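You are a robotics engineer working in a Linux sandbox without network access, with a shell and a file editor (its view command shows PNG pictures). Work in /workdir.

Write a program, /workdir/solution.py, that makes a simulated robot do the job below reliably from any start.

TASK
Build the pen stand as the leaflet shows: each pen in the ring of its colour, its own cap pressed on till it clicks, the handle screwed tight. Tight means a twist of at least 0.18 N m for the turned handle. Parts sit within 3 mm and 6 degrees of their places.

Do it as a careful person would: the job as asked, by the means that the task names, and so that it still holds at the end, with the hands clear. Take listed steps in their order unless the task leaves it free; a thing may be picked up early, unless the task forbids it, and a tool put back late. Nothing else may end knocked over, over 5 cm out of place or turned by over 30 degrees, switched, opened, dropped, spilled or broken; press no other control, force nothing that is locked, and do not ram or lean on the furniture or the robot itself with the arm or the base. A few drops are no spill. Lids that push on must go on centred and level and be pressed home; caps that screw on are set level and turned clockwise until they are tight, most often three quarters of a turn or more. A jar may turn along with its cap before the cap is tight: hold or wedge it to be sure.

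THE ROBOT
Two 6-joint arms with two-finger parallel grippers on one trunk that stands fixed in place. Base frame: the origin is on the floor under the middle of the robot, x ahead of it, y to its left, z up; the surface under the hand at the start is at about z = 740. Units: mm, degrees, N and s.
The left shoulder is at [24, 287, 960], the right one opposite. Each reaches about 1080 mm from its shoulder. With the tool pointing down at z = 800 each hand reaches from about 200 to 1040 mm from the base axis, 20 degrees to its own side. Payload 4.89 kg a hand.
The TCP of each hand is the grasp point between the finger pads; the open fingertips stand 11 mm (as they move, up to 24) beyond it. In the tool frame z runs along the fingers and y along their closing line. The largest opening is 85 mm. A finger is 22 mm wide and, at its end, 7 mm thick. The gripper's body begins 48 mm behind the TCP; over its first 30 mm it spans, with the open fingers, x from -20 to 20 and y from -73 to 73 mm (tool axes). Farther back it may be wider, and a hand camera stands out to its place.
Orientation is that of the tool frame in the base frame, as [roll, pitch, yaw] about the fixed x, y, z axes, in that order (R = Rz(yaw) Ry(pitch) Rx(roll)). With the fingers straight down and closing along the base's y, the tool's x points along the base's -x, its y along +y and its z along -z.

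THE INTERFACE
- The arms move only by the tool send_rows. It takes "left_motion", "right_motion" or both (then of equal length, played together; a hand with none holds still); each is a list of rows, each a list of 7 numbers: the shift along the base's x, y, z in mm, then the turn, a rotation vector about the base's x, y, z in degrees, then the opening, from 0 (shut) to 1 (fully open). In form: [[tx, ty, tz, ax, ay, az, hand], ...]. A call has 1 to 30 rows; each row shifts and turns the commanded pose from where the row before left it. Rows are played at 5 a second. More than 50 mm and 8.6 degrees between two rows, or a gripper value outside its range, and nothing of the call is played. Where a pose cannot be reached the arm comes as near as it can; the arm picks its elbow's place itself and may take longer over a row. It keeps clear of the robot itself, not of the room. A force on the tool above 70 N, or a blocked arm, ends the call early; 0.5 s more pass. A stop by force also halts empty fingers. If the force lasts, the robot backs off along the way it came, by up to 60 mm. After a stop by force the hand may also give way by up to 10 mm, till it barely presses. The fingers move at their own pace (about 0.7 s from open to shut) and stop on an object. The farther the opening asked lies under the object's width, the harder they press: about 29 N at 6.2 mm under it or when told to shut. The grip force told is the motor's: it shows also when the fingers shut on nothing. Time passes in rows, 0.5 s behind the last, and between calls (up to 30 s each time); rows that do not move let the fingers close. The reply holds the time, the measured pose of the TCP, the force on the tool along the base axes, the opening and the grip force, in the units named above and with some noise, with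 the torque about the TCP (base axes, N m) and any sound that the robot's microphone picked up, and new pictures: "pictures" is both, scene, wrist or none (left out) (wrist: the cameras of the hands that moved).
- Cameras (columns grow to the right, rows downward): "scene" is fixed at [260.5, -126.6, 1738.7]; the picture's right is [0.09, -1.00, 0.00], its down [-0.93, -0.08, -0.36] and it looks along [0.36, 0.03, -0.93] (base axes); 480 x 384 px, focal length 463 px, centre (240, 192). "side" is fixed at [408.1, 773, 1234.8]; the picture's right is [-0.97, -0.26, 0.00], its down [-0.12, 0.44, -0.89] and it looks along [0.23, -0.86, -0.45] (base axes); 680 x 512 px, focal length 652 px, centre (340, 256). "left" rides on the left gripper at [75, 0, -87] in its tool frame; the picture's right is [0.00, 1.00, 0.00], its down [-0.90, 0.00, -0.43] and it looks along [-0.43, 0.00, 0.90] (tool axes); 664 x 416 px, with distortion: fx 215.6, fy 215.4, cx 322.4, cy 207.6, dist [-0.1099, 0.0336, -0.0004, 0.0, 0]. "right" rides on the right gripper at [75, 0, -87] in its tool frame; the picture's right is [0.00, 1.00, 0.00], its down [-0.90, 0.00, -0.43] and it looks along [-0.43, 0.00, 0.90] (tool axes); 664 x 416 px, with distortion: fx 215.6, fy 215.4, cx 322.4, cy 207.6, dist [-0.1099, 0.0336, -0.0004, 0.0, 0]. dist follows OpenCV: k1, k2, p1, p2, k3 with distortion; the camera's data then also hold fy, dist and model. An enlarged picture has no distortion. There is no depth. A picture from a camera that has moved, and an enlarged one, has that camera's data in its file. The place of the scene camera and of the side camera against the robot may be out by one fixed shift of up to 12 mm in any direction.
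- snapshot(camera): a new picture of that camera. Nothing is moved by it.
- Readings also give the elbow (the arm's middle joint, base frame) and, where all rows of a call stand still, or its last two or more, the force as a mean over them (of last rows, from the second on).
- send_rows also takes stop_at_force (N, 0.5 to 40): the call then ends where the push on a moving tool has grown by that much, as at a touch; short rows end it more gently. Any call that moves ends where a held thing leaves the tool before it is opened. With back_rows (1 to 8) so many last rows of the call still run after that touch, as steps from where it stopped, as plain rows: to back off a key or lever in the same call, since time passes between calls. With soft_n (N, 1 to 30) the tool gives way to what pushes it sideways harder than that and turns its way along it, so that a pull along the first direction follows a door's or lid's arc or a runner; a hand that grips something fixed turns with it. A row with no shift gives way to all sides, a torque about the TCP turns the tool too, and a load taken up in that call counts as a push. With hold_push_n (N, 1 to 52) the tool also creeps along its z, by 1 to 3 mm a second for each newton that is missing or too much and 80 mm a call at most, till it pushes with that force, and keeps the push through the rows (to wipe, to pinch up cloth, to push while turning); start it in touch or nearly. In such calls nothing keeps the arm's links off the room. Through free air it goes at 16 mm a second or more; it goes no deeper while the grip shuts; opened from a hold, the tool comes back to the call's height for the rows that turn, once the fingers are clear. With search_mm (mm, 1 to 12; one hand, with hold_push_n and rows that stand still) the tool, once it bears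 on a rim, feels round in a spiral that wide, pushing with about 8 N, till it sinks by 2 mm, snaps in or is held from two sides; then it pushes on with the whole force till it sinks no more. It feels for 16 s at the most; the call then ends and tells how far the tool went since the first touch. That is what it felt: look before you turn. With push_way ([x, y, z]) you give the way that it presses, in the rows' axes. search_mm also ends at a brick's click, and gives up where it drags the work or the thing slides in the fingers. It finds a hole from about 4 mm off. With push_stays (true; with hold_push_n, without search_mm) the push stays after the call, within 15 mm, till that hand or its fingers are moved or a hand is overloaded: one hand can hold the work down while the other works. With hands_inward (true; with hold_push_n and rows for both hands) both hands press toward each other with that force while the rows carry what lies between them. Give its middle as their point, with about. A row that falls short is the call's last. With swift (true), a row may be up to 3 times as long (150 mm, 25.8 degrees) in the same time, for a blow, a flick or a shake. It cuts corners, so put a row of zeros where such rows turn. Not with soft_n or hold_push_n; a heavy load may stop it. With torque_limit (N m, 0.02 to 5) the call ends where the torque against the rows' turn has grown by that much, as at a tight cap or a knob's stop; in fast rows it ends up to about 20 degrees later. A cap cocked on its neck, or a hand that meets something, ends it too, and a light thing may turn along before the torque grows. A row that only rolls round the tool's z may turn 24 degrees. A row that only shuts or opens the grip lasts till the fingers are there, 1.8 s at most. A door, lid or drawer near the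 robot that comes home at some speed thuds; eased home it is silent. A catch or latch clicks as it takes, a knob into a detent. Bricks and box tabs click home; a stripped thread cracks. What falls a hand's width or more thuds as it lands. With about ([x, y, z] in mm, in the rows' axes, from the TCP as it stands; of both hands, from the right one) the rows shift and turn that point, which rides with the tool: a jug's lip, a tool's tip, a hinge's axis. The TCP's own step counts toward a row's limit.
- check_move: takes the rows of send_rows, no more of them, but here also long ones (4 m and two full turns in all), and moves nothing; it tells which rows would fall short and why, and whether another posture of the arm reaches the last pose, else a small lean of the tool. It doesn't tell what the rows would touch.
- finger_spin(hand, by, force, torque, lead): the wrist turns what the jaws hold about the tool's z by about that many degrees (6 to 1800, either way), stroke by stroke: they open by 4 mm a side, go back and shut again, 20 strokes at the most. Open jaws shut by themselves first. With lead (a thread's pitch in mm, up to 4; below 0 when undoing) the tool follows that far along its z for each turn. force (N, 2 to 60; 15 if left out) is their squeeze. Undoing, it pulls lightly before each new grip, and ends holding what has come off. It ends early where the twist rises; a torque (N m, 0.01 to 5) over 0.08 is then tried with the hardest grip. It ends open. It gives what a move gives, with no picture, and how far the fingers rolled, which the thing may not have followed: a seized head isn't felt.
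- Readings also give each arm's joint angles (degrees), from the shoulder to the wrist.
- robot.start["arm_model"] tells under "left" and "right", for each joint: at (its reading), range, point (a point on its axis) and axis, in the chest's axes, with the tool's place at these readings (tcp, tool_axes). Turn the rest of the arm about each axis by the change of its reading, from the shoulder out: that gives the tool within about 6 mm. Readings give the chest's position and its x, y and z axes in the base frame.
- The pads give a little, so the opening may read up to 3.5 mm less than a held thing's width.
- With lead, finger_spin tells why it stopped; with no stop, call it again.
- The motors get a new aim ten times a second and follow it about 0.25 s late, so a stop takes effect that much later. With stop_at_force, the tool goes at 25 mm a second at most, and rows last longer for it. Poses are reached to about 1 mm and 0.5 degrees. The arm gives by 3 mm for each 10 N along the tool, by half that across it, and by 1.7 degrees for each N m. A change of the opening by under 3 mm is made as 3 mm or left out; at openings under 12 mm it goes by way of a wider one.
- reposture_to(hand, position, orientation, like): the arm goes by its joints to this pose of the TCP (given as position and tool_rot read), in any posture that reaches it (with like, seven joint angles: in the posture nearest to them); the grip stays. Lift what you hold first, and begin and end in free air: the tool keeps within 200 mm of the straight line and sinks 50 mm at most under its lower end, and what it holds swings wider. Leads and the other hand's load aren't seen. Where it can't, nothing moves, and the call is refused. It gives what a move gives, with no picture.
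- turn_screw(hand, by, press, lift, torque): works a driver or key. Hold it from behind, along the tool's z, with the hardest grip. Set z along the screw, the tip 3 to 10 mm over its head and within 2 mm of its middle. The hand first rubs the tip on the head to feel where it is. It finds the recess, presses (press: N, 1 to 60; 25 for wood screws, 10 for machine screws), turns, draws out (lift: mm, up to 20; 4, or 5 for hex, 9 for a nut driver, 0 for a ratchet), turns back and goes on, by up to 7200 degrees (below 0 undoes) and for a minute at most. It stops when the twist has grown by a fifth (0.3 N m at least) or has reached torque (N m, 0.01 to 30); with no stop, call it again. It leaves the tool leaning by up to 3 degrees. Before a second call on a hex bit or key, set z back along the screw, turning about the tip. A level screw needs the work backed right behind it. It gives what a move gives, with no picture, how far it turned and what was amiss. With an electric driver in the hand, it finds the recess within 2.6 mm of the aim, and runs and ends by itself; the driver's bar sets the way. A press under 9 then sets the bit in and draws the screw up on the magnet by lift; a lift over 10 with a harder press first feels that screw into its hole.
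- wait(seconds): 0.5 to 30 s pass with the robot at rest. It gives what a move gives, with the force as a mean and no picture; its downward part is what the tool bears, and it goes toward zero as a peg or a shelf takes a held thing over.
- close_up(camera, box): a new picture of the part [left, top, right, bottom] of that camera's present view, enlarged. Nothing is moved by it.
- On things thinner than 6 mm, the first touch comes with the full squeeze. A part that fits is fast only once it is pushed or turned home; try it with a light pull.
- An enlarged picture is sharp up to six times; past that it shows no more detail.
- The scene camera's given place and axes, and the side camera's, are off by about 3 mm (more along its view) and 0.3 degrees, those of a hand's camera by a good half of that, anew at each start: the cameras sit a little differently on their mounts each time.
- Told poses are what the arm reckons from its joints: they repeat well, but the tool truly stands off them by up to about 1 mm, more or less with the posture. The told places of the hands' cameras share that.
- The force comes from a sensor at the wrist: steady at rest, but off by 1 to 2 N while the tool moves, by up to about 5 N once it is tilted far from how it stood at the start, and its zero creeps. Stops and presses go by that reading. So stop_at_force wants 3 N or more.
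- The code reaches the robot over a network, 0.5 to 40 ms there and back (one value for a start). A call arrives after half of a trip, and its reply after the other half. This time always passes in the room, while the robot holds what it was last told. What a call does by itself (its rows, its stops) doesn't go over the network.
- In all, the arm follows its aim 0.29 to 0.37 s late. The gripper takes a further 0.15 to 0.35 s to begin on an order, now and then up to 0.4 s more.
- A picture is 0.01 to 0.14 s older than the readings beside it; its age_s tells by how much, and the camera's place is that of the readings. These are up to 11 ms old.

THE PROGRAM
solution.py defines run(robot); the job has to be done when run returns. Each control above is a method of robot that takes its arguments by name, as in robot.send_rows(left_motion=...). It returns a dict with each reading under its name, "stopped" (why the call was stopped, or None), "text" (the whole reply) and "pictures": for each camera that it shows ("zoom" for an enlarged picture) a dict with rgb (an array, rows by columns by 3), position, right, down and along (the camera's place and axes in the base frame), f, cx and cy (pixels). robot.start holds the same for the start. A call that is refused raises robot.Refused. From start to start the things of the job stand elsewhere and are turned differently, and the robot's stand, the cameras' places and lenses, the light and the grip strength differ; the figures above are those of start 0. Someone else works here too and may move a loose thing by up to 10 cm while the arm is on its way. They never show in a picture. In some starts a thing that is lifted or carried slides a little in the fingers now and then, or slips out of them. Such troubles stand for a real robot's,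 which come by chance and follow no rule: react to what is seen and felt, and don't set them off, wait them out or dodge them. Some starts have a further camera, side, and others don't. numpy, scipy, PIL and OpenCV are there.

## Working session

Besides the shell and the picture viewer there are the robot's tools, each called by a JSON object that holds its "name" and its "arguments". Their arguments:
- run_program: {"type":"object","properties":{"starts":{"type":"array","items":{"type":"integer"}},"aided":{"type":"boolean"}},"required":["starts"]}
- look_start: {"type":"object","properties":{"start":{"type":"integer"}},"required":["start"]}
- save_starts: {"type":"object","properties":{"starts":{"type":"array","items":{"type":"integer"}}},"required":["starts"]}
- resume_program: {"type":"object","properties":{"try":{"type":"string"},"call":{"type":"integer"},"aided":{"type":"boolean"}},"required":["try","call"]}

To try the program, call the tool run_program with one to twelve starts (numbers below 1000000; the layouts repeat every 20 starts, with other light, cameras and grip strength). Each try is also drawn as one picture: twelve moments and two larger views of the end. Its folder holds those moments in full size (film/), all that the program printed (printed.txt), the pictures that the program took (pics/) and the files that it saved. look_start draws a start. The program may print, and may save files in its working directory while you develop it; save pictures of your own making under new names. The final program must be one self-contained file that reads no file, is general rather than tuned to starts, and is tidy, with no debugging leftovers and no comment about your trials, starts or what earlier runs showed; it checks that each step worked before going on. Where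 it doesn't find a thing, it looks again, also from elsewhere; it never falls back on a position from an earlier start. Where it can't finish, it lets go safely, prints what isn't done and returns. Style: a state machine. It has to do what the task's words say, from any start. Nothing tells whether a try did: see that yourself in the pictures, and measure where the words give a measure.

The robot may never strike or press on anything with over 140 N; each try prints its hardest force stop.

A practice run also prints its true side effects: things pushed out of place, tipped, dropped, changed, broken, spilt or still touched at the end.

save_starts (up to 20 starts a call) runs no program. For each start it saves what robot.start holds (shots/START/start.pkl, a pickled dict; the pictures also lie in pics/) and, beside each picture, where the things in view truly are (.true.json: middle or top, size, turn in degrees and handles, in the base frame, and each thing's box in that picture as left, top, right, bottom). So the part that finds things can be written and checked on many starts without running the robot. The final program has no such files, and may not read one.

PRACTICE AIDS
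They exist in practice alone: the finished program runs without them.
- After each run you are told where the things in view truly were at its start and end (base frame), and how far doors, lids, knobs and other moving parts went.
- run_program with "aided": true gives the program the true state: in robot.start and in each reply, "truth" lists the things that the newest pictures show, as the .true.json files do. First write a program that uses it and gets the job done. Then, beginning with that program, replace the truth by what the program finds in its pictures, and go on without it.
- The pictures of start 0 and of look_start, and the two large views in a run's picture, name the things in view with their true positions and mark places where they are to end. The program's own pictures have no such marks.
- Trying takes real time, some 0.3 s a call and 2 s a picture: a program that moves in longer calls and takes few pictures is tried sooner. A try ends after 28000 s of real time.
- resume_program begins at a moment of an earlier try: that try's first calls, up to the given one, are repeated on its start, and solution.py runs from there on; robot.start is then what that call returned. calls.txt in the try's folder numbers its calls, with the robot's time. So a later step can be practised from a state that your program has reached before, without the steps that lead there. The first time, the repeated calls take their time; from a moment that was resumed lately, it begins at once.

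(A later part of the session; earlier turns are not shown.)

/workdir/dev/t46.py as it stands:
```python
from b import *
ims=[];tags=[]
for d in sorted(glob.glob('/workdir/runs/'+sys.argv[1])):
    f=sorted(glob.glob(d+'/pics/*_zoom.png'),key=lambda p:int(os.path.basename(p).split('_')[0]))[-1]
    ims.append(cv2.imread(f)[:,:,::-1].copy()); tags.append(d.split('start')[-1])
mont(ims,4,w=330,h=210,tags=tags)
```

{"name": "run_program", "arguments": {"starts": [412,413,414,415,416,417,418,419,420,421,422,423]}}

```text
start 412: the program ran to its end; ended at 1150 s after 568 calls; force stops 0; side effects: none; picture: runs/040_start412/film.png
truly, at the start (base frame, mm): wooden sleeve middle [464.0, -141.0, 771.0], turned -17.0 degrees; clear guide disc middle [622.0, 360.0, 761.0], turned -8.0 degrees; red paint pen middle [495.0, 239.0, 812.0], turned -90.0 degrees; orange paint pen middle [675.0, 215.0, 812.0], turned -90.0 degrees; yellow paint pen middle [495.0, 380.0, 812.0], turned -90.0 degrees; green paint pen middle [620.0, 215.0, 812.0], turned -90.0 degrees; blue paint pen middle [495.0, 286.0, 812.0], turned -90.0 degrees; purple paint pen middle [495.0, 192.0, 812.0], turned -90.0 degrees; pink paint pen middle [495.0, 333.0, 812.0], turned -90.0 degrees; red pen cap middle [615.0, -165.0, 759.0], turned 157.0 degrees; orange pen cap middle [575.0, -20.0, 759.0], turned 66.0 degrees; yellow pen cap middle [419.0, -74.0, 748.0], turned -46.0 degrees; green pen cap middle [423.0, -198.0, 748.0], turned -177.0 degrees; blue pen cap middle [676.0, -221.0, 759.0], turned -53.0 degrees; purple pen cap middle [522.0, -170.0, 759.0], turned -115.0 degrees; pink pen cap middle [508.0, -42.0, 759.0], turned 7.0 degrees
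truly, at the end (base frame, mm): wooden sleeve middle [550.0, 80.0, 795.0], turned -19.0 degrees; clear guide disc middle [550.0, 80.0, 825.0], turned 11.0 degrees; red paint pen middle [500.0, 81.0, 824.0], turned -32.0 degrees; orange paint pen middle [518.0, 42.0, 824.0], turned -171.0 degrees; yellow paint pen middle [560.0, 32.0, 824.0], turned -51.0 degrees; green paint pen middle [595.0, 57.0, 824.0], turned -82.0 degrees; blue paint pen middle [596.0, 101.0, 824.0], turned 29.0 degrees; purple paint pen middle [563.0, 128.0, 824.0], turned -142.0 degrees; pink paint pen middle [520.0, 120.0, 824.0], turned -61.0 degrees; red pen cap middle [500.0, 81.0, 872.0], turned 178.0 degrees; orange pen cap middle [518.0, 42.0, 872.0], turned 168.0 degrees; yellow pen cap middle [560.0, 32.0, 872.0], turned 35.0 degrees; green pen cap middle [595.0, 57.0, 872.0], turned -180.0 degrees; blue pen cap middle [596.0, 101.0, 872.0], turned 140.0 degrees; purple pen cap middle [563.0, 128.0, 872.0], turned 178.0 degrees; pink pen cap middle [520.0, 120.0, 872.0], turned -171.0 degrees
the sleeve is in its place
the disc is in its place
the red pen is in its place
the orange pen is in its place
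the yellow pen is in its place
the green pen is in its place
the blue pen is in its place
the purple pen is in its place
the pink pen is in its place
the red cap is in its place
the orange cap is in its place
the yellow cap is in its place
the green cap is in its place
the blue cap is in its place
the purple cap is in its place
the pink cap is in its place
the handle holds a twist of 0.32 N m
the handle is in its place
the pen stand is built

start 413: the program ran to its end; ended at 1141 s after 571 calls; force stops 0; side effects: none; picture: runs/040_start413/film.png
truly, at the start (base frame, mm): wooden sleeve middle [546.0, -98.0, 771.0], turned -41.0 degrees; clear guide disc middle [634.0, 370.0, 761.0], turned -155.0 degrees; red paint pen middle [495.0, 239.0, 812.0], turned -90.0 degrees; orange paint pen middle [675.0, 215.0, 812.0], turned -90.0 degrees; yellow paint pen middle [495.0, 380.0, 812.0], turned -90.0 degrees; green paint pen middle [620.0, 215.0, 812.0], turned -90.0 degrees; blue paint pen middle [495.0, 286.0, 812.0], turned -90.0 degrees; purple paint pen middle [495.0, 192.0, 812.0], turned -90.0 degrees; pink paint pen middle [495.0, 333.0, 812.0], turned -90.0 degrees; red pen cap middle [591.0, -115.0, 759.0], turned -54.0 degrees; orange pen cap middle [609.0, -247.0, 759.0], turned 146.0 degrees; yellow pen cap middle [698.0, -168.0, 759.0], turned 19.0 degrees; green pen cap middle [493.0, -306.0, 748.0], turned -135.0 degrees; blue pen cap middle [644.0, -130.0, 759.0], turned -113.0 degrees; purple pen cap middle [455.0, -147.0, 759.0], turned 47.0 degrees; pink pen cap middle [638.0, -80.0, 759.0], turned -99.0 degrees
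truly, at the end (base frame, mm): wooden sleeve middle [550.0, 80.0, 795.0], turned -46.0 degrees; clear guide disc middle [550.0, 81.0, 825.0], turned -144.0 degrees; red paint pen middle [500.0, 82.0, 824.0], turned -33.0 degrees; orange paint pen middle [518.0, 43.0, 824.0], turned -172.0 degrees; yellow paint pen middle [560.0, 31.0, 824.0], turned -52.0 degrees; green paint pen middle [595.0, 56.0, 824.0], turned -83.0 degrees; blue paint pen middle [597.0, 100.0, 824.0], turned 28.0 degrees; purple paint pen middle [564.0, 129.0, 824.0], turned -142.0 degrees; pink paint pen middle [521.0, 120.0, 824.0], turned -63.0 degrees; red pen cap middle [500.0, 82.0, 872.0], turned 177.0 degrees; orange pen cap middle [518.0, 43.0, 872.0], turned 168.0 degrees; yellow pen cap middle [560.0, 31.0, 872.0], turned 180.0 degrees; green pen cap middle [595.0, 56.0, 872.0], turned -179.0 degrees; blue pen cap middle [597.0, 100.0, 872.0], turned 136.0 degrees; purple pen cap middle [564.0, 129.0, 872.0], turned 178.0 degrees; pink pen cap middle [521.0, 120.0, 872.0], turned -163.0 degrees
the sleeve is in its place
the disc is in its place
the red pen is in its place
the orange pen is in its place
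the yellow pen is in its place
the green pen is in its place
the blue pen is in its place
the purple pen is in its place
the pink pen is in its place
the red cap is in its place
the orange cap is in its place
the yellow cap is in its place
the green cap is in its place
the blue cap is in its place
the purple cap is in its place
the pink cap is in its place
the handle holds a twist of 0.31 N m
the handle is in its place
the pen stand is built

start 414: the program ran to its end; ended at 1249 s after 620 calls; force stops 0; side effects: none; picture: runs/040_start414/film.png
truly, at the start (base frame, mm): wooden sleeve middle [722.0, -232.0, 771.0], turned -81.0 degrees; clear guide disc middle [793.0, 337.0, 761.0], turned 55.0 degrees; red paint pen middle [645.0, 239.0, 812.0], turned -90.0 degrees; orange paint pen middle [825.0, 215.0, 812.0], turned -90.0 degrees; yellow paint pen middle [645.0, 380.0, 812.0], turned -90.0 degrees; green paint pen middle [770.0, 215.0, 812.0], turned -90.0 degrees; blue paint pen middle [645.0, 286.0, 812.0], turned -90.0 degrees; purple paint pen middle [645.0, 192.0, 812.0], turned -90.0 degrees; pink paint pen middle [645.0, 333.0, 812.0], turned -90.0 degrees; red pen cap middle [715.0, 180.0, 759.0], turned -90.0 degrees; orange pen cap middle [533.0, 75.0, 748.0], turned -32.0 degrees; yellow pen cap middle [809.0, 88.0, 759.0], turned 103.0 degrees; green pen cap middle [640.0, -313.0, 748.0], turned -102.0 degrees; blue pen cap middle [594.0, -171.0, 756.0], turned 78.0 degrees; purple pen cap middle [917.0, -149.0, 748.0], turned -159.0 degrees; pink pen cap middle [568.0, 233.0, 748.0], turned 167.0 degrees
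truly, at the end (base frame, mm): wooden sleeve middle [701.0, 80.0, 795.0], turned -82.0 degrees; clear guide disc middle [701.0, 79.0, 825.0], turned 62.0 degrees; red paint pen middle [651.0, 81.0, 824.0], turned -32.0 degrees; orange paint pen middle [668.0, 41.0, 824.0], turned -172.0 degrees; yellow paint pen middle [710.0, 31.0, 824.0], turned -52.0 degrees; green paint pen middle [745.0, 56.0, 824.0], turned -82.0 degrees; blue paint pen middle [746.0, 100.0, 824.0], turned 28.0 degrees; purple paint pen middle [713.0, 127.0, 824.0], turned -142.0 degrees; pink paint pen middle [671.0, 120.0, 824.0], turned -61.0 degrees; red pen cap middle [650.0, 81.0, 872.0], turned -146.0 degrees; orange pen cap middle [668.0, 41.0, 872.0], turned 62.0 degrees; yellow pen cap middle [710.0, 31.0, 872.0], turned -3.0 degrees; green pen cap middle [745.0, 56.0, 872.0], turned 180.0 degrees; blue pen cap middle [746.0, 100.0, 872.0], turned 140.0 degrees; purple pen cap middle [714.0, 127.0, 872.0], turned -159.0 degrees; pink pen cap middle [671.0, 120.0, 872.0], turned -136.0 degrees
the sleeve is in its place
the disc is in its place
the red pen is in its place
the orange pen is in its place
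the yellow pen is in its place
the green pen is in its place
the blue pen is in its place
the purple pen is in its place
the pink pen is in its place
hand_over: the left arm was stopped: stopped in row 8 (left hand): the held thing left the tool; the commanded pose is now the measured one
the red cap is in its place
the orange cap is in its place
hand_over: the yellow cap is the wrong way round
the yellow cap is in its place
the green cap is in its place
the blue cap is in its place
the purple cap is in its place
the pink cap is in its place
the handle holds a twist of 0.31 N m
the handle is in its place
the pen stand is built

start 415: the program ran to its end; ended at 1342 s after 668 calls; force stops 0; side effects: none; picture: runs/040_start415/film.png
truly, at the start (base frame, mm): wooden sleeve middle [530.0, -54.0, 751.0], turned 101.0 degrees; clear guide disc middle [798.0, 408.0, 761.0], turned 26.0 degrees; red paint pen middle [595.0, 239.0, 812.0], turned -90.0 degrees; orange paint pen middle [775.0, 215.0, 812.0], turned -90.0 degrees; yellow paint pen middle [595.0, 380.0, 812.0], turned -90.0 degrees; green paint pen middle [720.0, 215.0, 812.0], turned -90.0 degrees; blue paint pen middle [595.0, 286.0, 812.0], turned -90.0 degrees; purple paint pen middle [595.0, 192.0, 812.0], turned -90.0 degrees; pink paint pen middle [595.0, 333.0, 812.0], turned -90.0 degrees; red pen cap middle [674.0, 226.0, 759.0], turned -78.0 degrees; orange pen cap middle [643.0, -246.0, 759.0], turned -100.0 degrees; yellow pen cap middle [740.0, -57.0, 759.0], turned 104.0 degrees; green pen cap middle [556.0, -281.0, 754.0], turned 176.0 degrees; blue pen cap middle [705.0, -139.0, 759.0], turned -140.0 degrees; purple pen cap middle [734.0, -256.0, 759.0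], turned 109.0 degrees; pink pen cap middle [646.0, 285.0, 759.0], turned -16.0 degrees
truly, at the end (base frame, mm): wooden sleeve middle [650.0, 80.0, 795.0], turned 105.0 degrees; clear guide disc middle [650.0, 81.0, 825.0], turned 12.0 degrees; red paint pen middle [600.0, 81.0, 824.0], turned -33.0 degrees; orange paint pen middle [618.0, 42.0, 824.0], turned -171.0 degrees; yellow paint pen middle [661.0, 31.0, 824.0], turned -34.0 degrees; green paint pen middle [695.0, 58.0, 824.0], turned -71.0 degrees; blue paint pen middle [696.0, 102.0, 824.0], turned 37.0 degrees; purple paint pen middle [662.0, 129.0, 824.0], turned -130.0 degrees; pink paint pen middle [619.0, 120.0, 824.0], turned -72.0 degrees; red pen cap middle [600.0, 81.0, 872.0], turned 145.0 degrees; orange pen cap middle [618.0, 42.0, 872.0], turned 179.0 degrees; yellow pen cap middle [661.0, 31.0, 872.0], turned 142.0 degrees; green pen cap middle [695.0, 58.0, 872.0], turned -157.0 degrees; blue pen cap middle [696.0, 102.0, 872.0], turned 137.0 degrees; purple pen cap middle [662.0, 129.0, 872.0], turned 178.0 degrees; pink pen cap middle [619.0, 120.0, 872.0], turned 11.0 degrees
the sleeve is in its place
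the disc is in its place
the red pen is in its place
the orange pen is in its place
the yellow pen is in its place
the green pen is in its place
the blue pen is in its place
the purple pen is in its place
the pink pen is in its place
insert: the right arm was stopped: stopped in row 6 (right hand): the held thing left the tool; the commanded pose is now the measured one
the red cap is in its place
the orange cap is in its place
the yellow cap is in its place
the green cap is in its place
the blue cap is in its place
the purple cap is in its place
the pink cap is in its place
the handle holds a twist of 0.34 N m
the handle is in its place
the pen stand is built

start 416: the program ran to its end; ended at 1142 s after 565 calls; force stops 0; side effects: none; picture: runs/040_start416/film.png
truly, at the start (base frame, mm): wooden sleeve middle [592.0, -85.0, 771.0], turned -153.0 degrees; clear guide disc middle [750.0, 344.0, 761.0], turned -3.0 degrees; red paint pen middle [545.0, 189.0, 812.0], turned -90.0 degrees; orange paint pen middle [725.0, 165.0, 812.0], turned -90.0 degrees; yellow paint pen middle [545.0, 330.0, 812.0], turned -90.0 degrees; green paint pen middle [670.0, 165.0, 812.0], turned -90.0 degrees; blue paint pen middle [545.0, 236.0, 812.0], turned -90.0 degrees; purple paint pen middle [545.0, 142.0, 812.0], turned -90.0 degrees; pink paint pen middle [545.0, 283.0, 812.0], turned -90.0 degrees; red pen cap middle [604.0, -219.0, 760.0], turned 38.0 degrees; orange pen cap middle [505.0, -120.0, 759.0], turned 42.0 degrees; yellow pen cap middle [687.0, -81.0, 759.0], turned 109.0 degrees; green pen cap middle [474.0, -264.0, 748.0], turned -69.0 degrees; blue pen cap middle [498.0, -193.0, 757.0], turned -85.0 degrees; purple pen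 cap middle [676.0, -284.0, 759.0], turned 125.0 degrees; pink pen cap middle [434.0, 19.0, 748.0], turned 173.0 degrees
truly, at the end (base frame, mm): wooden sleeve middle [600.0, 30.0, 795.0], turned -153.0 degrees; clear guide disc middle [600.0, 30.0, 825.0], turned 12.0 degrees; red paint pen middle [551.0, 31.0, 824.0], turned -32.0 degrees; orange paint pen middle [569.0, -8.0, 824.0], turned -162.0 degrees; yellow paint pen middle [611.0, -19.0, 824.0], turned -51.0 degrees; green paint pen middle [645.0, 8.0, 824.0], turned -71.0 degrees; blue paint pen middle [646.0, 51.0, 824.0], turned 29.0 degrees; purple paint pen middle [612.0, 79.0, 824.0], turned -141.0 degrees; pink paint pen middle [570.0, 70.0, 824.0], turned -61.0 degrees; red pen cap middle [551.0, 31.0, 872.0], turned 179.0 degrees; orange pen cap middle [569.0, -8.0, 872.0], turned 169.0 degrees; yellow pen cap middle [611.0, -19.0, 872.0], turned 179.0 degrees; green pen cap middle [645.0, 8.0, 872.0], turned 179.0 degrees; blue pen cap middle [646.0, 51.0, 872.0], turned 143.0 degrees; purple pen cap middle [612.0, 79.0, 872.0], turned -179.0 degrees; pink pen cap middle [570.0, 70.0, 872.0], turned 163.0 degrees
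the sleeve is in its place
the disc is in its place
the red pen is in its place
the orange pen is in its place
the yellow pen is in its place
the green pen is in its place
the blue pen is in its place
the purple pen is in its place
the pink pen is in its place
the red cap is in its place
the orange cap is in its place
the yellow cap is in its place
the green cap is in its place
the blue cap is in its place
the purple cap is in its place
the pink cap is in its place
the handle holds a twist of 0.32 N m
the handle is in its place
the pen stand is built

start 417: the program ran to its end; ended at 1344 s after 632 calls; force stops 0; side effects: none; picture: runs/040_start417/film.png
truly, at the start (base frame, mm): wooden sleeve middle [700.0, -29.0, 771.0], turned -85.0 degrees; clear guide disc middle [736.0, 347.0, 761.0], turned 4.0 degrees; red paint pen middle [545.0, 189.0, 812.0], turned -90.0 degrees; orange paint pen middle [725.0, 165.0, 812.0], turned -90.0 degrees; yellow paint pen middle [545.0, 330.0, 812.0], turned -90.0 degrees; green paint pen middle [670.0, 165.0, 812.0], turned -90.0 degrees; blue paint pen middle [545.0, 236.0, 812.0], turned -90.0 degrees; purple paint pen middle [545.0, 142.0, 812.0], turned -90.0 degrees; pink paint pen middle [545.0, 283.0, 812.0], turned -90.0 degrees; red pen cap middle [583.0, -105.0, 759.0], turned 85.0 degrees; orange pen cap middle [664.0, -188.0, 759.0], turned 177.0 degrees; yellow pen cap middle [627.0, -255.0, 759.0], turned -159.0 degrees; green pen cap middle [564.0, -253.0, 759.0], turned -172.0 degrees; blue pen cap middle [664.0, -278.0, 759.0], turned -154.0 degrees; purple pen cap middle [536.0, -143.0, 760.0], turned -72.0 degrees; pink pen cap middle [619.0, -195.0, 759.0], turned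 67.0 degrees
truly, at the end (base frame, mm): wooden sleeve middle [600.0, 30.0, 795.0], turned -85.0 degrees; clear guide disc middle [600.0, 30.0, 825.0], turned 12.0 degrees; red paint pen middle [551.0, 29.0, 824.0], turned -31.0 degrees; orange paint pen middle [569.0, -10.0, 824.0], turned -161.0 degrees; yellow paint pen middle [611.0, -20.0, 824.0], turned -50.0 degrees; green paint pen middle [645.0, 7.0, 824.0], turned -81.0 degrees; blue paint pen middle [645.0, 51.0, 824.0], turned 19.0 degrees; purple paint pen middle [612.0, 78.0, 824.0], turned -92.0 degrees; pink paint pen middle [569.0, 70.0, 824.0], turned -61.0 degrees; red pen cap middle [551.0, 29.0, 872.0], turned -179.0 degrees; orange pen cap middle [569.0, -10.0, 872.0], turned 169.0 degrees; yellow pen cap middle [611.0, -20.0, 872.0], turned 178.0 degrees; green pen cap middle [645.0, 7.0, 872.0], turned -179.0 degrees; blue pen cap middle [645.0, 51.0, 872.0], turned 139.0 degrees; purple pen cap middle [612.0, 78.0, 872.0], turned -179.0 degrees; pink pen cap middle [569.0, 70.0, 872.0], turned -169.0 degrees
the sleeve is in its place
the disc is in its place
the red pen is in its place
the orange pen is in its place
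the yellow pen is in its place
the green pen is in its place
the blue pen is in its place
the purple pen is in its place
the pink pen is in its place
the red cap is in its place
the orange cap is in its place
the yellow cap is in its place
the green cap is in its place
the blue cap is in its place
the purple cap is in its place
the pink cap is in its place
the handle holds a twist of 0.32 N m
the handle is in its place
the pen stand is built

start 418: the program ran to its end; ended at 1502 s after 638 calls; force stops 0; side effects: none; picture: runs/040_start418/film.png
truly, at the start (base frame, mm): wooden sleeve middle [481.0, -260.0, 751.0], turned 85.0 degrees; clear guide disc middle [658.0, 295.0, 761.0], turned -60.0 degrees; red paint pen middle [545.0, 139.0, 812.0], turned -90.0 degrees; orange paint pen middle [725.0, 115.0, 812.0], turned -90.0 degrees; yellow paint pen middle [545.0, 280.0, 812.0], turned -90.0 degrees; green paint pen middle [670.0, 115.0, 812.0], turned -90.0 degrees; blue paint pen middle [545.0, 186.0, 812.0], turned -90.0 degrees; purple paint pen middle [545.0, 92.0, 812.0], turned -90.0 degrees; pink paint pen middle [545.0, 233.0, 812.0], turned -90.0 degrees; red pen cap middle [580.0, 102.0, 759.0], turned -6.0 degrees; orange pen cap middle [691.0, -352.0, 759.0], turned -66.0 degrees; yellow pen cap middle [779.0, -289.0, 748.0], turned -173.0 degrees; green pen cap middle [477.0, -346.0, 748.0], turned 168.0 degrees; blue pen cap middle [684.0, -255.0, 759.0], turned -90.0 degrees; purple pen cap middle [602.0, -301.0, 759.0], turned -85.0 degrees; pink pen cap middle [492.0, 120.0, 755.0], turned 112.0 degrees
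truly, at the end (base frame, mm): wooden sleeve middle [601.0, -20.0, 795.0], turned 107.0 degrees; clear guide disc middle [601.0, -20.0, 825.0], turned -39.0 degrees; red paint pen middle [551.0, -20.0, 824.0], turned -30.0 degrees; orange paint pen middle [569.0, -59.0, 824.0], turned -171.0 degrees; yellow paint pen middle [612.0, -69.0, 824.0], turned -50.0 degrees; green paint pen middle [646.0, -42.0, 824.0], turned -81.0 degrees; blue paint pen middle [646.0, 1.0, 824.0], turned 30.0 degrees; purple paint pen middle [612.0, 28.0, 824.0], turned -140.0 degrees; pink paint pen middle [569.0, 19.0, 824.0], turned -61.0 degrees; red pen cap middle [551.0, -20.0, 872.0], turned -2.0 degrees; orange pen cap middle [569.0, -59.0, 872.0], turned -179.0 degrees; yellow pen cap middle [612.0, -69.0, 872.0], turned 34.0 degrees; green pen cap middle [646.0, -42.0, 872.0], turned -35.0 degrees; blue pen cap middle [646.0, 1.0, 872.0], turned 141.0 degrees; purple pen cap middle [612.0, 28.0, 872.0], turned 140.0 degrees; pink pen cap middle [569.0, 19.0, 872.0], turned -3.0 degrees
the sleeve is in its place
the disc is in its place
the red pen is in its place
the orange pen is in its place
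the yellow pen is in its place
the green pen is in its place
the blue pen is in its place
the purple pen is in its place
the pink pen is in its place
the orange cap is in its place
the yellow cap is in its place
the green cap is in its place
the blue cap is in its place
the purple cap is in its place
the pink cap is in its place
the red cap is in its place
the handle holds a twist of 0.36 N m
the handle is in its place
the pen stand is built

start 419: the program ran to its end; ended at 1193 s after 584 calls; force stops 0; side effects: none; picture: runs/040_start419/film.png
truly, at the start (base frame, mm): wooden sleeve middle [623.0, -113.0, 771.0], turned -111.0 degrees; clear guide disc middle [605.0, 292.0, 761.0], turned 158.0 degrees; red paint pen middle [495.0, 189.0, 812.0], turned -90.0 degrees; orange paint pen middle [675.0, 165.0, 812.0], turned -90.0 degrees; yellow paint pen middle [495.0, 330.0, 812.0], turned -90.0 degrees; green paint pen middle [620.0, 165.0, 812.0], turned -90.0 degrees; blue paint pen middle [495.0, 236.0, 812.0], turned -90.0 degrees; purple paint pen middle [495.0, 142.0, 812.0], turned -90.0 degrees; pink paint pen middle [495.0, 283.0, 812.0], turned -90.0 degrees; red pen cap middle [541.0, -122.0, 759.0], turned 31.0 degrees; orange pen cap middle [522.0, -170.0, 759.0], turned 25.0 degrees; yellow pen cap middle [597.0, -247.0, 759.0], turned 96.0 degrees; green pen cap middle [436.0, -242.0, 754.0], turned 63.0 degrees; blue pen cap middle [568.0, -288.0, 759.0], turned 136.0 degrees; purple pen cap middle [502.0, -73.0, 759.0], turned 20.0 degrees; pink pen cap middle [644.0, -218.0, 759.0], turned -91.0 degrees
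truly, at the end (base frame, mm): wooden sleeve middle [550.0, 30.0, 795.0], turned -109.0 degrees; clear guide disc middle [550.0, 30.0, 825.0], turned 166.0 degrees; red paint pen middle [500.0, 32.0, 824.0], turned -31.0 degrees; orange paint pen middle [519.0, -8.0, 824.0], turned -171.0 degrees; yellow paint pen middle [561.0, -18.0, 824.0], turned -51.0 degrees; green paint pen middle [595.0, 8.0, 824.0], turned -81.0 degrees; blue paint pen middle [595.0, 52.0, 824.0], turned 29.0 degrees; purple paint pen middle [561.0, 79.0, 824.0], turned -141.0 degrees; pink paint pen middle [520.0, 70.0, 824.0], turned -61.0 degrees; red pen cap middle [500.0, 32.0, 872.0], turned 168.0 degrees; orange pen cap middle [519.0, -8.0, 872.0], turned 168.0 degrees; yellow pen cap middle [561.0, -18.0, 872.0], turned 180.0 degrees; green pen cap middle [595.0, 8.0, 872.0], turned -173.0 degrees; blue pen cap middle [595.0, 52.0, 872.0], turned 140.0 degrees; purple pen cap middle [561.0, 79.0, 872.0], turned -180.0 degrees; pink pen cap middle [520.0, 70.0, 872.0], turned -171.0 degrees
the sleeve is in its place
the disc is in its place
the red pen is in its place
the orange pen is in its place
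the yellow pen is in its place
the green pen is in its place
the blue pen is in its place
the purple pen is in its place
the pink pen is in its place
the red cap is in its place
the orange cap is in its place
the yellow cap is in its place
the green cap is in its place
the blue cap is in its place
the purple cap is in its place
the pink cap is in its place
the handle holds a twist of 0.32 N m
the handle is in its place
the pen stand is built

start 420: the program ran to its end; ended at 1105 s after 546 calls; force stops 0; side effects: none; picture: runs/040_start420/film.png
truly, at the start (base frame, mm): wooden sleeve middle [686.0, 106.0, 771.0], turned 100.0 degrees; clear guide disc middle [756.0, 290.0, 761.0], turned 4.0 degrees; red paint pen middle [595.0, 139.0, 812.0], turned -90.0 degrees; orange paint pen middle [775.0, 115.0, 812.0], turned -90.0 degrees; yellow paint pen middle [595.0, 280.0, 812.0], turned -90.0 degrees; green paint pen middle [720.0, 115.0, 812.0], turned -90.0 degrees; blue paint pen middle [595.0, 186.0, 812.0], turned -90.0 degrees; purple paint pen middle [595.0, 92.0, 812.0], turned -90.0 degrees; pink paint pen middle [595.0, 233.0, 812.0], turned -90.0 degrees; red pen cap middle [741.0, -145.0, 759.0], turned 22.0 degrees; orange pen cap middle [487.0, -151.0, 748.0], turned 157.0 degrees; yellow pen cap middle [638.0, -141.0, 759.0], turned 27.0 degrees; green pen cap middle [587.0, -398.0, 748.0], turned -38.0 degrees; blue pen cap middle [636.0, -301.0, 759.0], turned -117.0 degrees; purple pen cap middle [688.0, -295.0, 759.0], turned -103.0 degrees; pink pen cap middle [775.0, -326.0, 759.0], turned -38.0 degrees
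truly, at the end (base frame, mm): wooden sleeve middle [650.0, -20.0, 795.0], turned 101.0 degrees; clear guide disc middle [650.0, -20.0, 825.0], turned 12.0 degrees; red paint pen middle [601.0, -19.0, 824.0], turned -30.0 degrees; orange paint pen middle [619.0, -59.0, 824.0], turned -171.0 degrees; yellow paint pen middle [661.0, -69.0, 824.0], turned -60.0 degrees; green paint pen middle [695.0, -43.0, 824.0], turned -81.0 degrees; blue paint pen middle [696.0, 2.0, 824.0], turned 30.0 degrees; purple paint pen middle [662.0, 29.0, 824.0], turned -141.0 degrees; pink paint pen middle [620.0, 19.0, 824.0], turned -61.0 degrees; red pen cap middle [601.0, -19.0, 872.0], turned 178.0 degrees; orange pen cap middle [619.0, -59.0, 872.0], turned 133.0 degrees; yellow pen cap middle [661.0, -69.0, 872.0], turned 180.0 degrees; green pen cap middle [695.0, -43.0, 872.0], turned 180.0 degrees; blue pen cap middle [696.0, 2.0, 872.0], turned 139.0 degrees; purple pen cap middle [662.0, 29.0, 872.0], turned 179.0 degrees; pink pen cap middle [620.0, 19.0, 872.0], turned -160.0 degrees
the sleeve is in its place
the disc is in its place
the red pen is in its place
the orange pen is in its place
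the yellow pen is in its place
the green pen is in its place
the blue pen is in its place
the purple pen is in its place
the pink pen is in its place
the red cap is in its place
the orange cap is in its place
the yellow cap is in its place
the green cap is in its place
the blue cap is in its place
the purple cap is in its place
the pink cap is in its place
the handle holds a twist of 0.31 N m
the handle is in its place
the pen stand is built

start 421: the program ran to its end; ended at 1458 s after 761 calls; force stops 0; side effects: none; picture: runs/040_start421/film.png
truly, at the start (base frame, mm): wooden sleeve middle [532.0, -162.0, 751.0], turned 95.0 degrees; clear guide disc middle [749.0, 355.0, 761.0], turned -122.0 degrees; red paint pen middle [595.0, 189.0, 812.0], turned -90.0 degrees; orange paint pen middle [775.0, 165.0, 812.0], turned -90.0 degrees; yellow paint pen middle [595.0, 330.0, 812.0], turned -90.0 degrees; green paint pen middle [720.0, 165.0, 812.0], turned -90.0 degrees; blue paint pen middle [595.0, 236.0, 812.0], turned -90.0 degrees; purple paint pen middle [595.0, 142.0, 812.0], turned -90.0 degrees; pink paint pen middle [595.0, 283.0, 812.0], turned -90.0 degrees; red pen cap middle [751.0, -308.0, 759.0], turned -174.0 degrees; orange pen cap middle [644.0, -99.0, 759.0], turned 35.0 degrees; yellow pen cap middle [717.0, -111.0, 759.0], turned -23.0 degrees; green pen cap middle [526.0, -294.0, 748.0], turned -39.0 degrees; blue pen cap middle [752.0, 57.0, 759.0], turned -49.0 degrees; purple pen cap middle [680.0, -215.0, 759.0], turned -36.0 degrees; pink pen cap middle [716.0, -216.0, 759.0], turned 134.0 degrees
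truly, at the end (base frame, mm): wooden sleeve middle [650.0, 30.0, 795.0], turned 175.0 degrees; clear guide disc middle [650.0, 30.0, 825.0], turned -147.0 degrees; red paint pen middle [601.0, 34.0, 824.0], turned -36.0 degrees; orange paint pen middle [616.0, -7.0, 824.0], turned -174.0 degrees; yellow paint pen middle [658.0, -20.0, 824.0], turned -54.0 degrees; green paint pen middle [694.0, 5.0, 824.0], turned -87.0 degrees; blue paint pen middle [698.0, 48.0, 824.0], turned -46.0 degrees; purple paint pen middle [666.0, 78.0, 824.0], turned -75.0 degrees; pink paint pen middle [623.0, 71.0, 824.0], turned -65.0 degrees; red pen cap middle [601.0, 34.0, 872.0], turned 175.0 degrees; orange pen cap middle [616.0, -7.0, 872.0], turned 167.0 degrees; yellow pen cap middle [658.0, -20.0, 872.0], turned 176.0 degrees; green pen cap middle [694.0, 5.0, 872.0], turned 175.0 degrees; blue pen cap middle [698.0, 48.0, 872.0], turned -45.0 degrees; purple pen cap middle [666.0, 78.0, 872.0], turned 177.0 degrees; pink pen cap middle [623.0, 71.0, 872.0], turned -164.0 degrees
the sleeve is in its place
the disc is in its place
the red pen is in its place
the orange pen is in its place
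the yellow pen is in its place
the green pen is in its place
insert: the blue pen is blocked 52 mm above its seat
insert: the blue pen is blocked 10 mm above its seat
insert: the blue pen is blocked 10 mm above its seat
the purple pen is in its place
the pink pen is in its place
the blue pen is in its place
the red cap is in its place
the orange cap is in its place
the yellow cap is in its place
the green cap is in its place
the blue cap is in its place
the purple cap is in its place
the pink cap is in its place
the handle holds a twist of 0.39 N m
the handle is in its place
the pen stand is built

start 422: the program ran to its end; ended at 1180 s after 568 calls; force stops 0; side effects: none; picture: runs/040_start422/film.png
truly, at the start (base frame, mm): wooden sleeve middle [630.0, -171.0, 771.0], turned 160.0 degrees; clear guide disc middle [706.0, 272.0, 761.0], turned -3.0 degrees; red paint pen middle [545.0, 189.0, 812.0], turned -90.0 degrees; orange paint pen middle [725.0, 165.0, 812.0], turned -90.0 degrees; yellow paint pen middle [545.0, 330.0, 812.0], turned -90.0 degrees; green paint pen middle [670.0, 165.0, 812.0], turned -90.0 degrees; blue paint pen middle [545.0, 236.0, 812.0], turned -90.0 degrees; purple paint pen middle [545.0, 142.0, 812.0], turned -90.0 degrees; pink paint pen middle [545.0, 283.0, 812.0], turned -90.0 degrees; red pen cap middle [749.0, -229.0, 759.0], turned 30.0 degrees; orange pen cap middle [531.0, -116.0, 759.0], turned 38.0 degrees; yellow pen cap middle [472.0, -210.0, 748.0], turned 9.0 degrees; green pen cap middle [564.0, -268.0, 759.0], turned -45.0 degrees; blue pen cap middle [593.0, -84.0, 759.0], turned -40.0 degrees; purple pen cap middle [649.0, -307.0, 759.0], turned 122.0 degrees; pink pen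 cap middle [683.0, -112.0, 759.0], turned 136.0 degrees
truly, at the end (base frame, mm): wooden sleeve middle [600.0, 30.0, 795.0], turned 160.0 degrees; clear guide disc middle [600.0, 30.0, 825.0], turned 13.0 degrees; red paint pen middle [551.0, 29.0, 824.0], turned -29.0 degrees; orange paint pen middle [570.0, -9.0, 824.0], turned -169.0 degrees; yellow paint pen middle [612.0, -18.0, 824.0], turned -62.0 degrees; green paint pen middle [646.0, 8.0, 824.0], turned -80.0 degrees; blue paint pen middle [645.0, 52.0, 824.0], turned 30.0 degrees; purple paint pen middle [610.0, 79.0, 824.0], turned -139.0 degrees; pink paint pen middle [569.0, 68.0, 824.0], turned -60.0 degrees; red pen cap middle [551.0, 29.0, 872.0], turned -178.0 degrees; orange pen cap middle [570.0, -9.0, 872.0], turned 170.0 degrees; yellow pen cap middle [612.0, -18.0, 872.0], turned 0.0 degrees; green pen cap middle [646.0, 8.0, 872.0], turned 178.0 degrees; blue pen cap middle [645.0, 52.0, 872.0], turned 141.0 degrees; purple pen cap middle [610.0, 79.0, 872.0], turned 175.0 degrees; pink pen cap middle [569.0, 68.0, 872.0], turned -171.0 degrees
the sleeve is in its place
the disc is in its place
the red pen is in its place
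the orange pen is in its place
the yellow pen is in its place
the green pen is in its place
the blue pen is in its place
the purple pen is in its place
the pink pen is in its place
the red cap is in its place
the orange cap is in its place
the yellow cap is in its place
the green cap is in its place
the blue cap is in its place
the purple cap is in its place
the pink cap is in its place
the handle holds a twist of 0.31 N m
the handle is in its place
the pen stand is built

start 423: the program ran to its end; ended at 1422 s after 691 calls; force stops 0; side effects: none; picture: runs/040_start423/film.png
truly, at the start (base frame, mm): wooden sleeve middle [655.0, -177.0, 771.0], turned -119.0 degrees; clear guide disc middle [652.0, 374.0, 761.0], turned 160.0 degrees; red paint pen middle [495.0, 239.0, 812.0], turned -90.0 degrees; orange paint pen middle [675.0, 215.0, 812.0], turned -90.0 degrees; yellow paint pen middle [495.0, 380.0, 812.0], turned -90.0 degrees; green paint pen middle [620.0, 215.0, 812.0], turned -90.0 degrees; blue paint pen middle [495.0, 286.0, 812.0], turned -90.0 degrees; purple paint pen middle [495.0, 192.0, 812.0], turned -90.0 degrees; pink paint pen middle [495.0, 333.0, 812.0], turned -90.0 degrees; red pen cap middle [445.0, -145.0, 756.0], turned -100.0 degrees; orange pen cap middle [568.0, -248.0, 759.0], turned -168.0 degrees; yellow pen cap middle [700.0, -183.0, 759.0], turned -96.0 degrees; green pen cap middle [439.0, -249.0, 755.0], turned 81.0 degrees; blue pen cap middle [728.0, -159.0, 748.0], turned 4.0 degrees; purple pen cap middle [662.0, -107.0, 759.0], turned 12.0 degrees; pink pen cap middle [477.0, -59.0, 759.0], turned 161.0 degrees
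truly, at the end (base frame, mm): wooden sleeve middle [550.0, 80.0, 795.0], turned -167.0 degrees; clear guide disc middle [550.0, 79.0, 825.0], turned 163.0 degrees; red paint pen middle [500.0, 83.0, 824.0], turned -35.0 degrees; orange paint pen middle [516.0, 43.0, 824.0], turned -174.0 degrees; yellow paint pen middle [558.0, 30.0, 824.0], turned -54.0 degrees; green paint pen middle [593.0, 54.0, 824.0], turned -85.0 degrees; blue paint pen middle [597.0, 98.0, 824.0], turned 26.0 degrees; purple paint pen middle [565.0, 128.0, 824.0], turned -144.0 degrees; pink paint pen middle [522.0, 121.0, 824.0], turned -65.0 degrees; red pen cap middle [500.0, 83.0, 872.0], turned -76.0 degrees; orange pen cap middle [516.0, 43.0, 872.0], turned 167.0 degrees; yellow pen cap middle [558.0, 30.0, 872.0], turned 177.0 degrees; green pen cap middle [593.0, 54.0, 872.0], turned -180.0 degrees; blue pen cap middle [597.0, 98.0, 872.0], turned -116.0 degrees; purple pen cap middle [565.0, 128.0, 872.0], turned 173.0 degrees; pink pen cap middle [522.0, 121.0, 872.0], turned -174.0 degrees
insert: the right arm was stopped: stopped in row 8 (right hand): the held thing left the tool; the commanded pose is now the measured one
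the sleeve is in its place
the disc is in its place
the red pen is in its place
the orange pen is in its place
the yellow pen is in its place
the green pen is in its place
the blue pen is in its place
the purple pen is in its place
the pink pen is in its place
hand_over: the right arm was stopped: stopped in row 4 (right hand): the held thing left the tool; the commanded pose is now the measured one
the red cap is in its place
the orange cap is in its place
the yellow cap is in its place
the green cap is in its place
the blue cap is in its place
the purple cap is in its place
the pink cap is in its place
the handle holds a twist of 0.33 N m
the handle is in its place
the pen stand is built
```

```bash
cd /workdir && cmp solution.py dev/v040.py && echo same && wc -l solution.py && cd dev && python t46.py '040*' && ls -la v/a.png
```

```text
same
2551 solution.pyls: cannot access 'v/a.png': No such file or directory
```

```bash
cd /workdir/dev && cat t46.py; ls; ls /workdir; ls /workdir/v 2>/dev/null | head
```

```text
from b import *
ims=[];tags=[]
for d in sorted(glob.glob('/workdir/runs/'+sys.argv[1])):
    f=sorted(glob.glob(d+'/pics/*_zoom.png'),key=lambda p:int(os.path.basename(p).split('_')[0]))[-1]
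    ims.append(cv2.imread(f)[:,:,::-1].copy()); tags.append(d.split('start')[-1])
mont(ims,4,w=330,h=210,tags=tags)
__pycache__
b.py
caps.pkl
capset.py
chk.py
e1.py
ed.py
inhand.pkl
last.sh
lib.py
mont.py
odd.py
probe.npz
rect.py
run.py
slips.py
src031
src036
src040
stub.py
t.py
t10.py
t11.py
t12.py
t13.py
t14.py
t15.py
t16.py
t2.py
t20.py
t21.py
t22.py
t23.py
t24.py
t25.py
t26.py
t27.py
t28.py
t3.py
t30.py
t31.py
t32.py
t33.py
t34.py
t35.py
t36.py
t37.py
t38.py
t39.py
t4.py
t40.py
t41.py
t42.py
t43.py
t44.py
t45.py
t46.py
t5.py
t6.py
t7.py
t8.py
t9.py
v031.py
v036.py
v040.py
wrap.py
x0.npy
dev
pics
runs
shots
solution.py
src
start0
v
a.png
b.png
scenes0.png
scenes1.png
```

View /workdir/v/a.png

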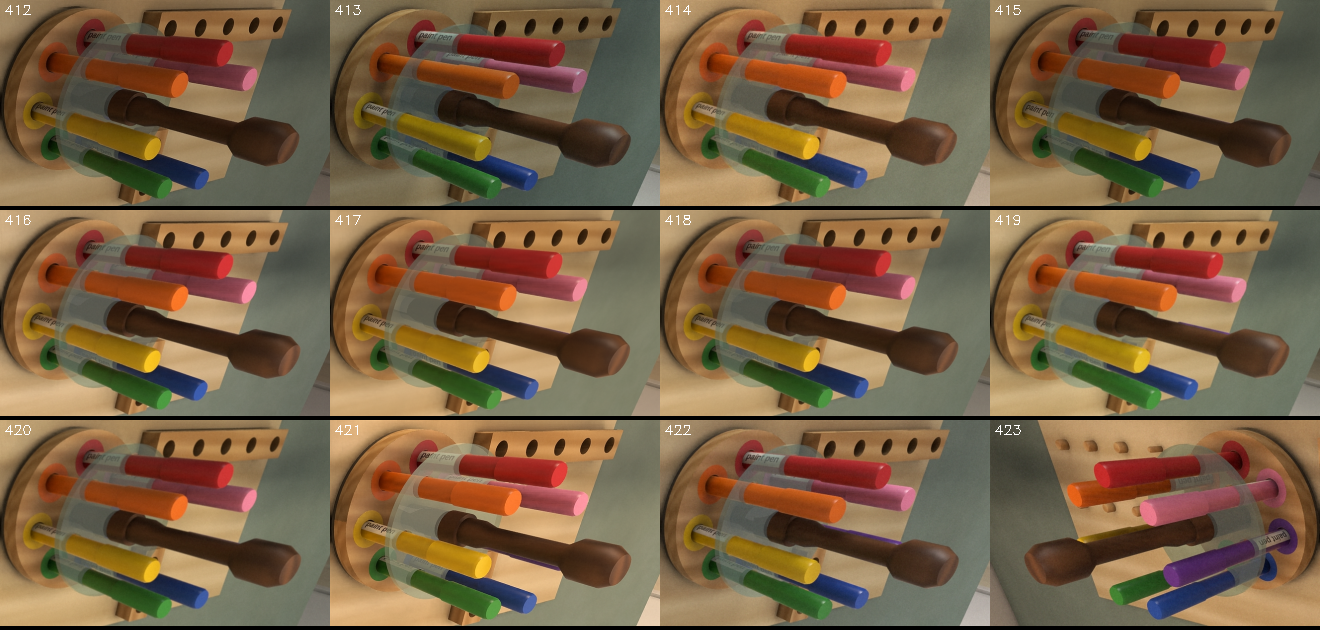

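```bash
cd /workdir && ls runs | grep 040; ls runs/040_start421; cat runs/040_start421/printed.txt | head -80
```

```text
040_start412
040_start413
040_start414
040_start415
040_start416
040_start417
040_start418
040_start419
040_start420
040_start421
040_start422
040_start423
calls.txt
film
film.png
pics
printed.txt
solution.py
the sleeve is in its place
the disc is in its place
the red pen is in its place
the orange pen is in its place
the yellow pen is in its place
the green pen is in its place
insert: the blue pen is blocked 52 mm above its seat
insert: the blue pen is blocked 10 mm above its seat
insert: the blue pen is blocked 10 mm above its seat
the purple pen is in its place
the pink pen is in its place
the blue pen is in its place
the red cap is in its place
the orange cap is in its place
the yellow cap is in its place
the green cap is in its place
the blue cap is in its place
the purple cap is in its place
the pink cap is in its place
the handle holds a twist of 0.39 N m
the handle is in its place
the pen stand is built
```

```bash
cd /workdir && for d in runs/040_start*; do cmp solution.py $d/solution.py && echo "$d: $(grep -v 'is in its place' $d/printed.txt | tr '\n' '|')"; done; grep -nE "open\(|pickle|np\.load|imread|imwrite|truth" solution.py
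```

```text
runs/040_start412: the handle holds a twist of 0.32 N m|the pen stand is built|
runs/040_start413: the handle holds a twist of 0.31 N m|the pen stand is built|
runs/040_start414: hand_over: the left arm was stopped: stopped in row 8 (left hand): the held thing left the tool; the commanded pose is now the measured one|hand_over: the yellow cap is the wrong way round|the handle holds a twist of 0.31 N m|the pen stand is built|
runs/040_start415: insert: the right arm was stopped: stopped in row 6 (right hand): the held thing left the tool; the commanded pose is now the measured one|the handle holds a twist of 0.34 N m|the pen stand is built|
runs/040_start416: the handle holds a twist of 0.32 N m|the pen stand is built|
runs/040_start417: the handle holds a twist of 0.32 N m|the pen stand is built|
runs/040_start418: the handle holds a twist of 0.36 N m|the pen stand is built|
runs/040_start419: the handle holds a twist of 0.32 N m|the pen stand is built|
runs/040_start420: the handle holds a twist of 0.31 N m|the pen stand is built|
runs/040_start421: insert: the blue pen is blocked 52 mm above its seat|insert: the blue pen is blocked 10 mm above its seat|insert: the blue pen is blocked 10 mm above its seat|the handle holds a twist of 0.39 N m|the pen stand is built|
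runs/040_start422: the handle holds a twist of 0.31 N m|the pen stand is built|
runs/040_start423: insert: the right arm was stopped: stopped in row 8 (right hand): the held thing left the tool; the commanded pose is now the measured one|hand_over: the right arm was stopped: stopped in row 4 (right hand): the held thing left the tool; the commanded pose is now the measured one|the handle holds a twist of 0.33 N m|the pen stand is built|
```

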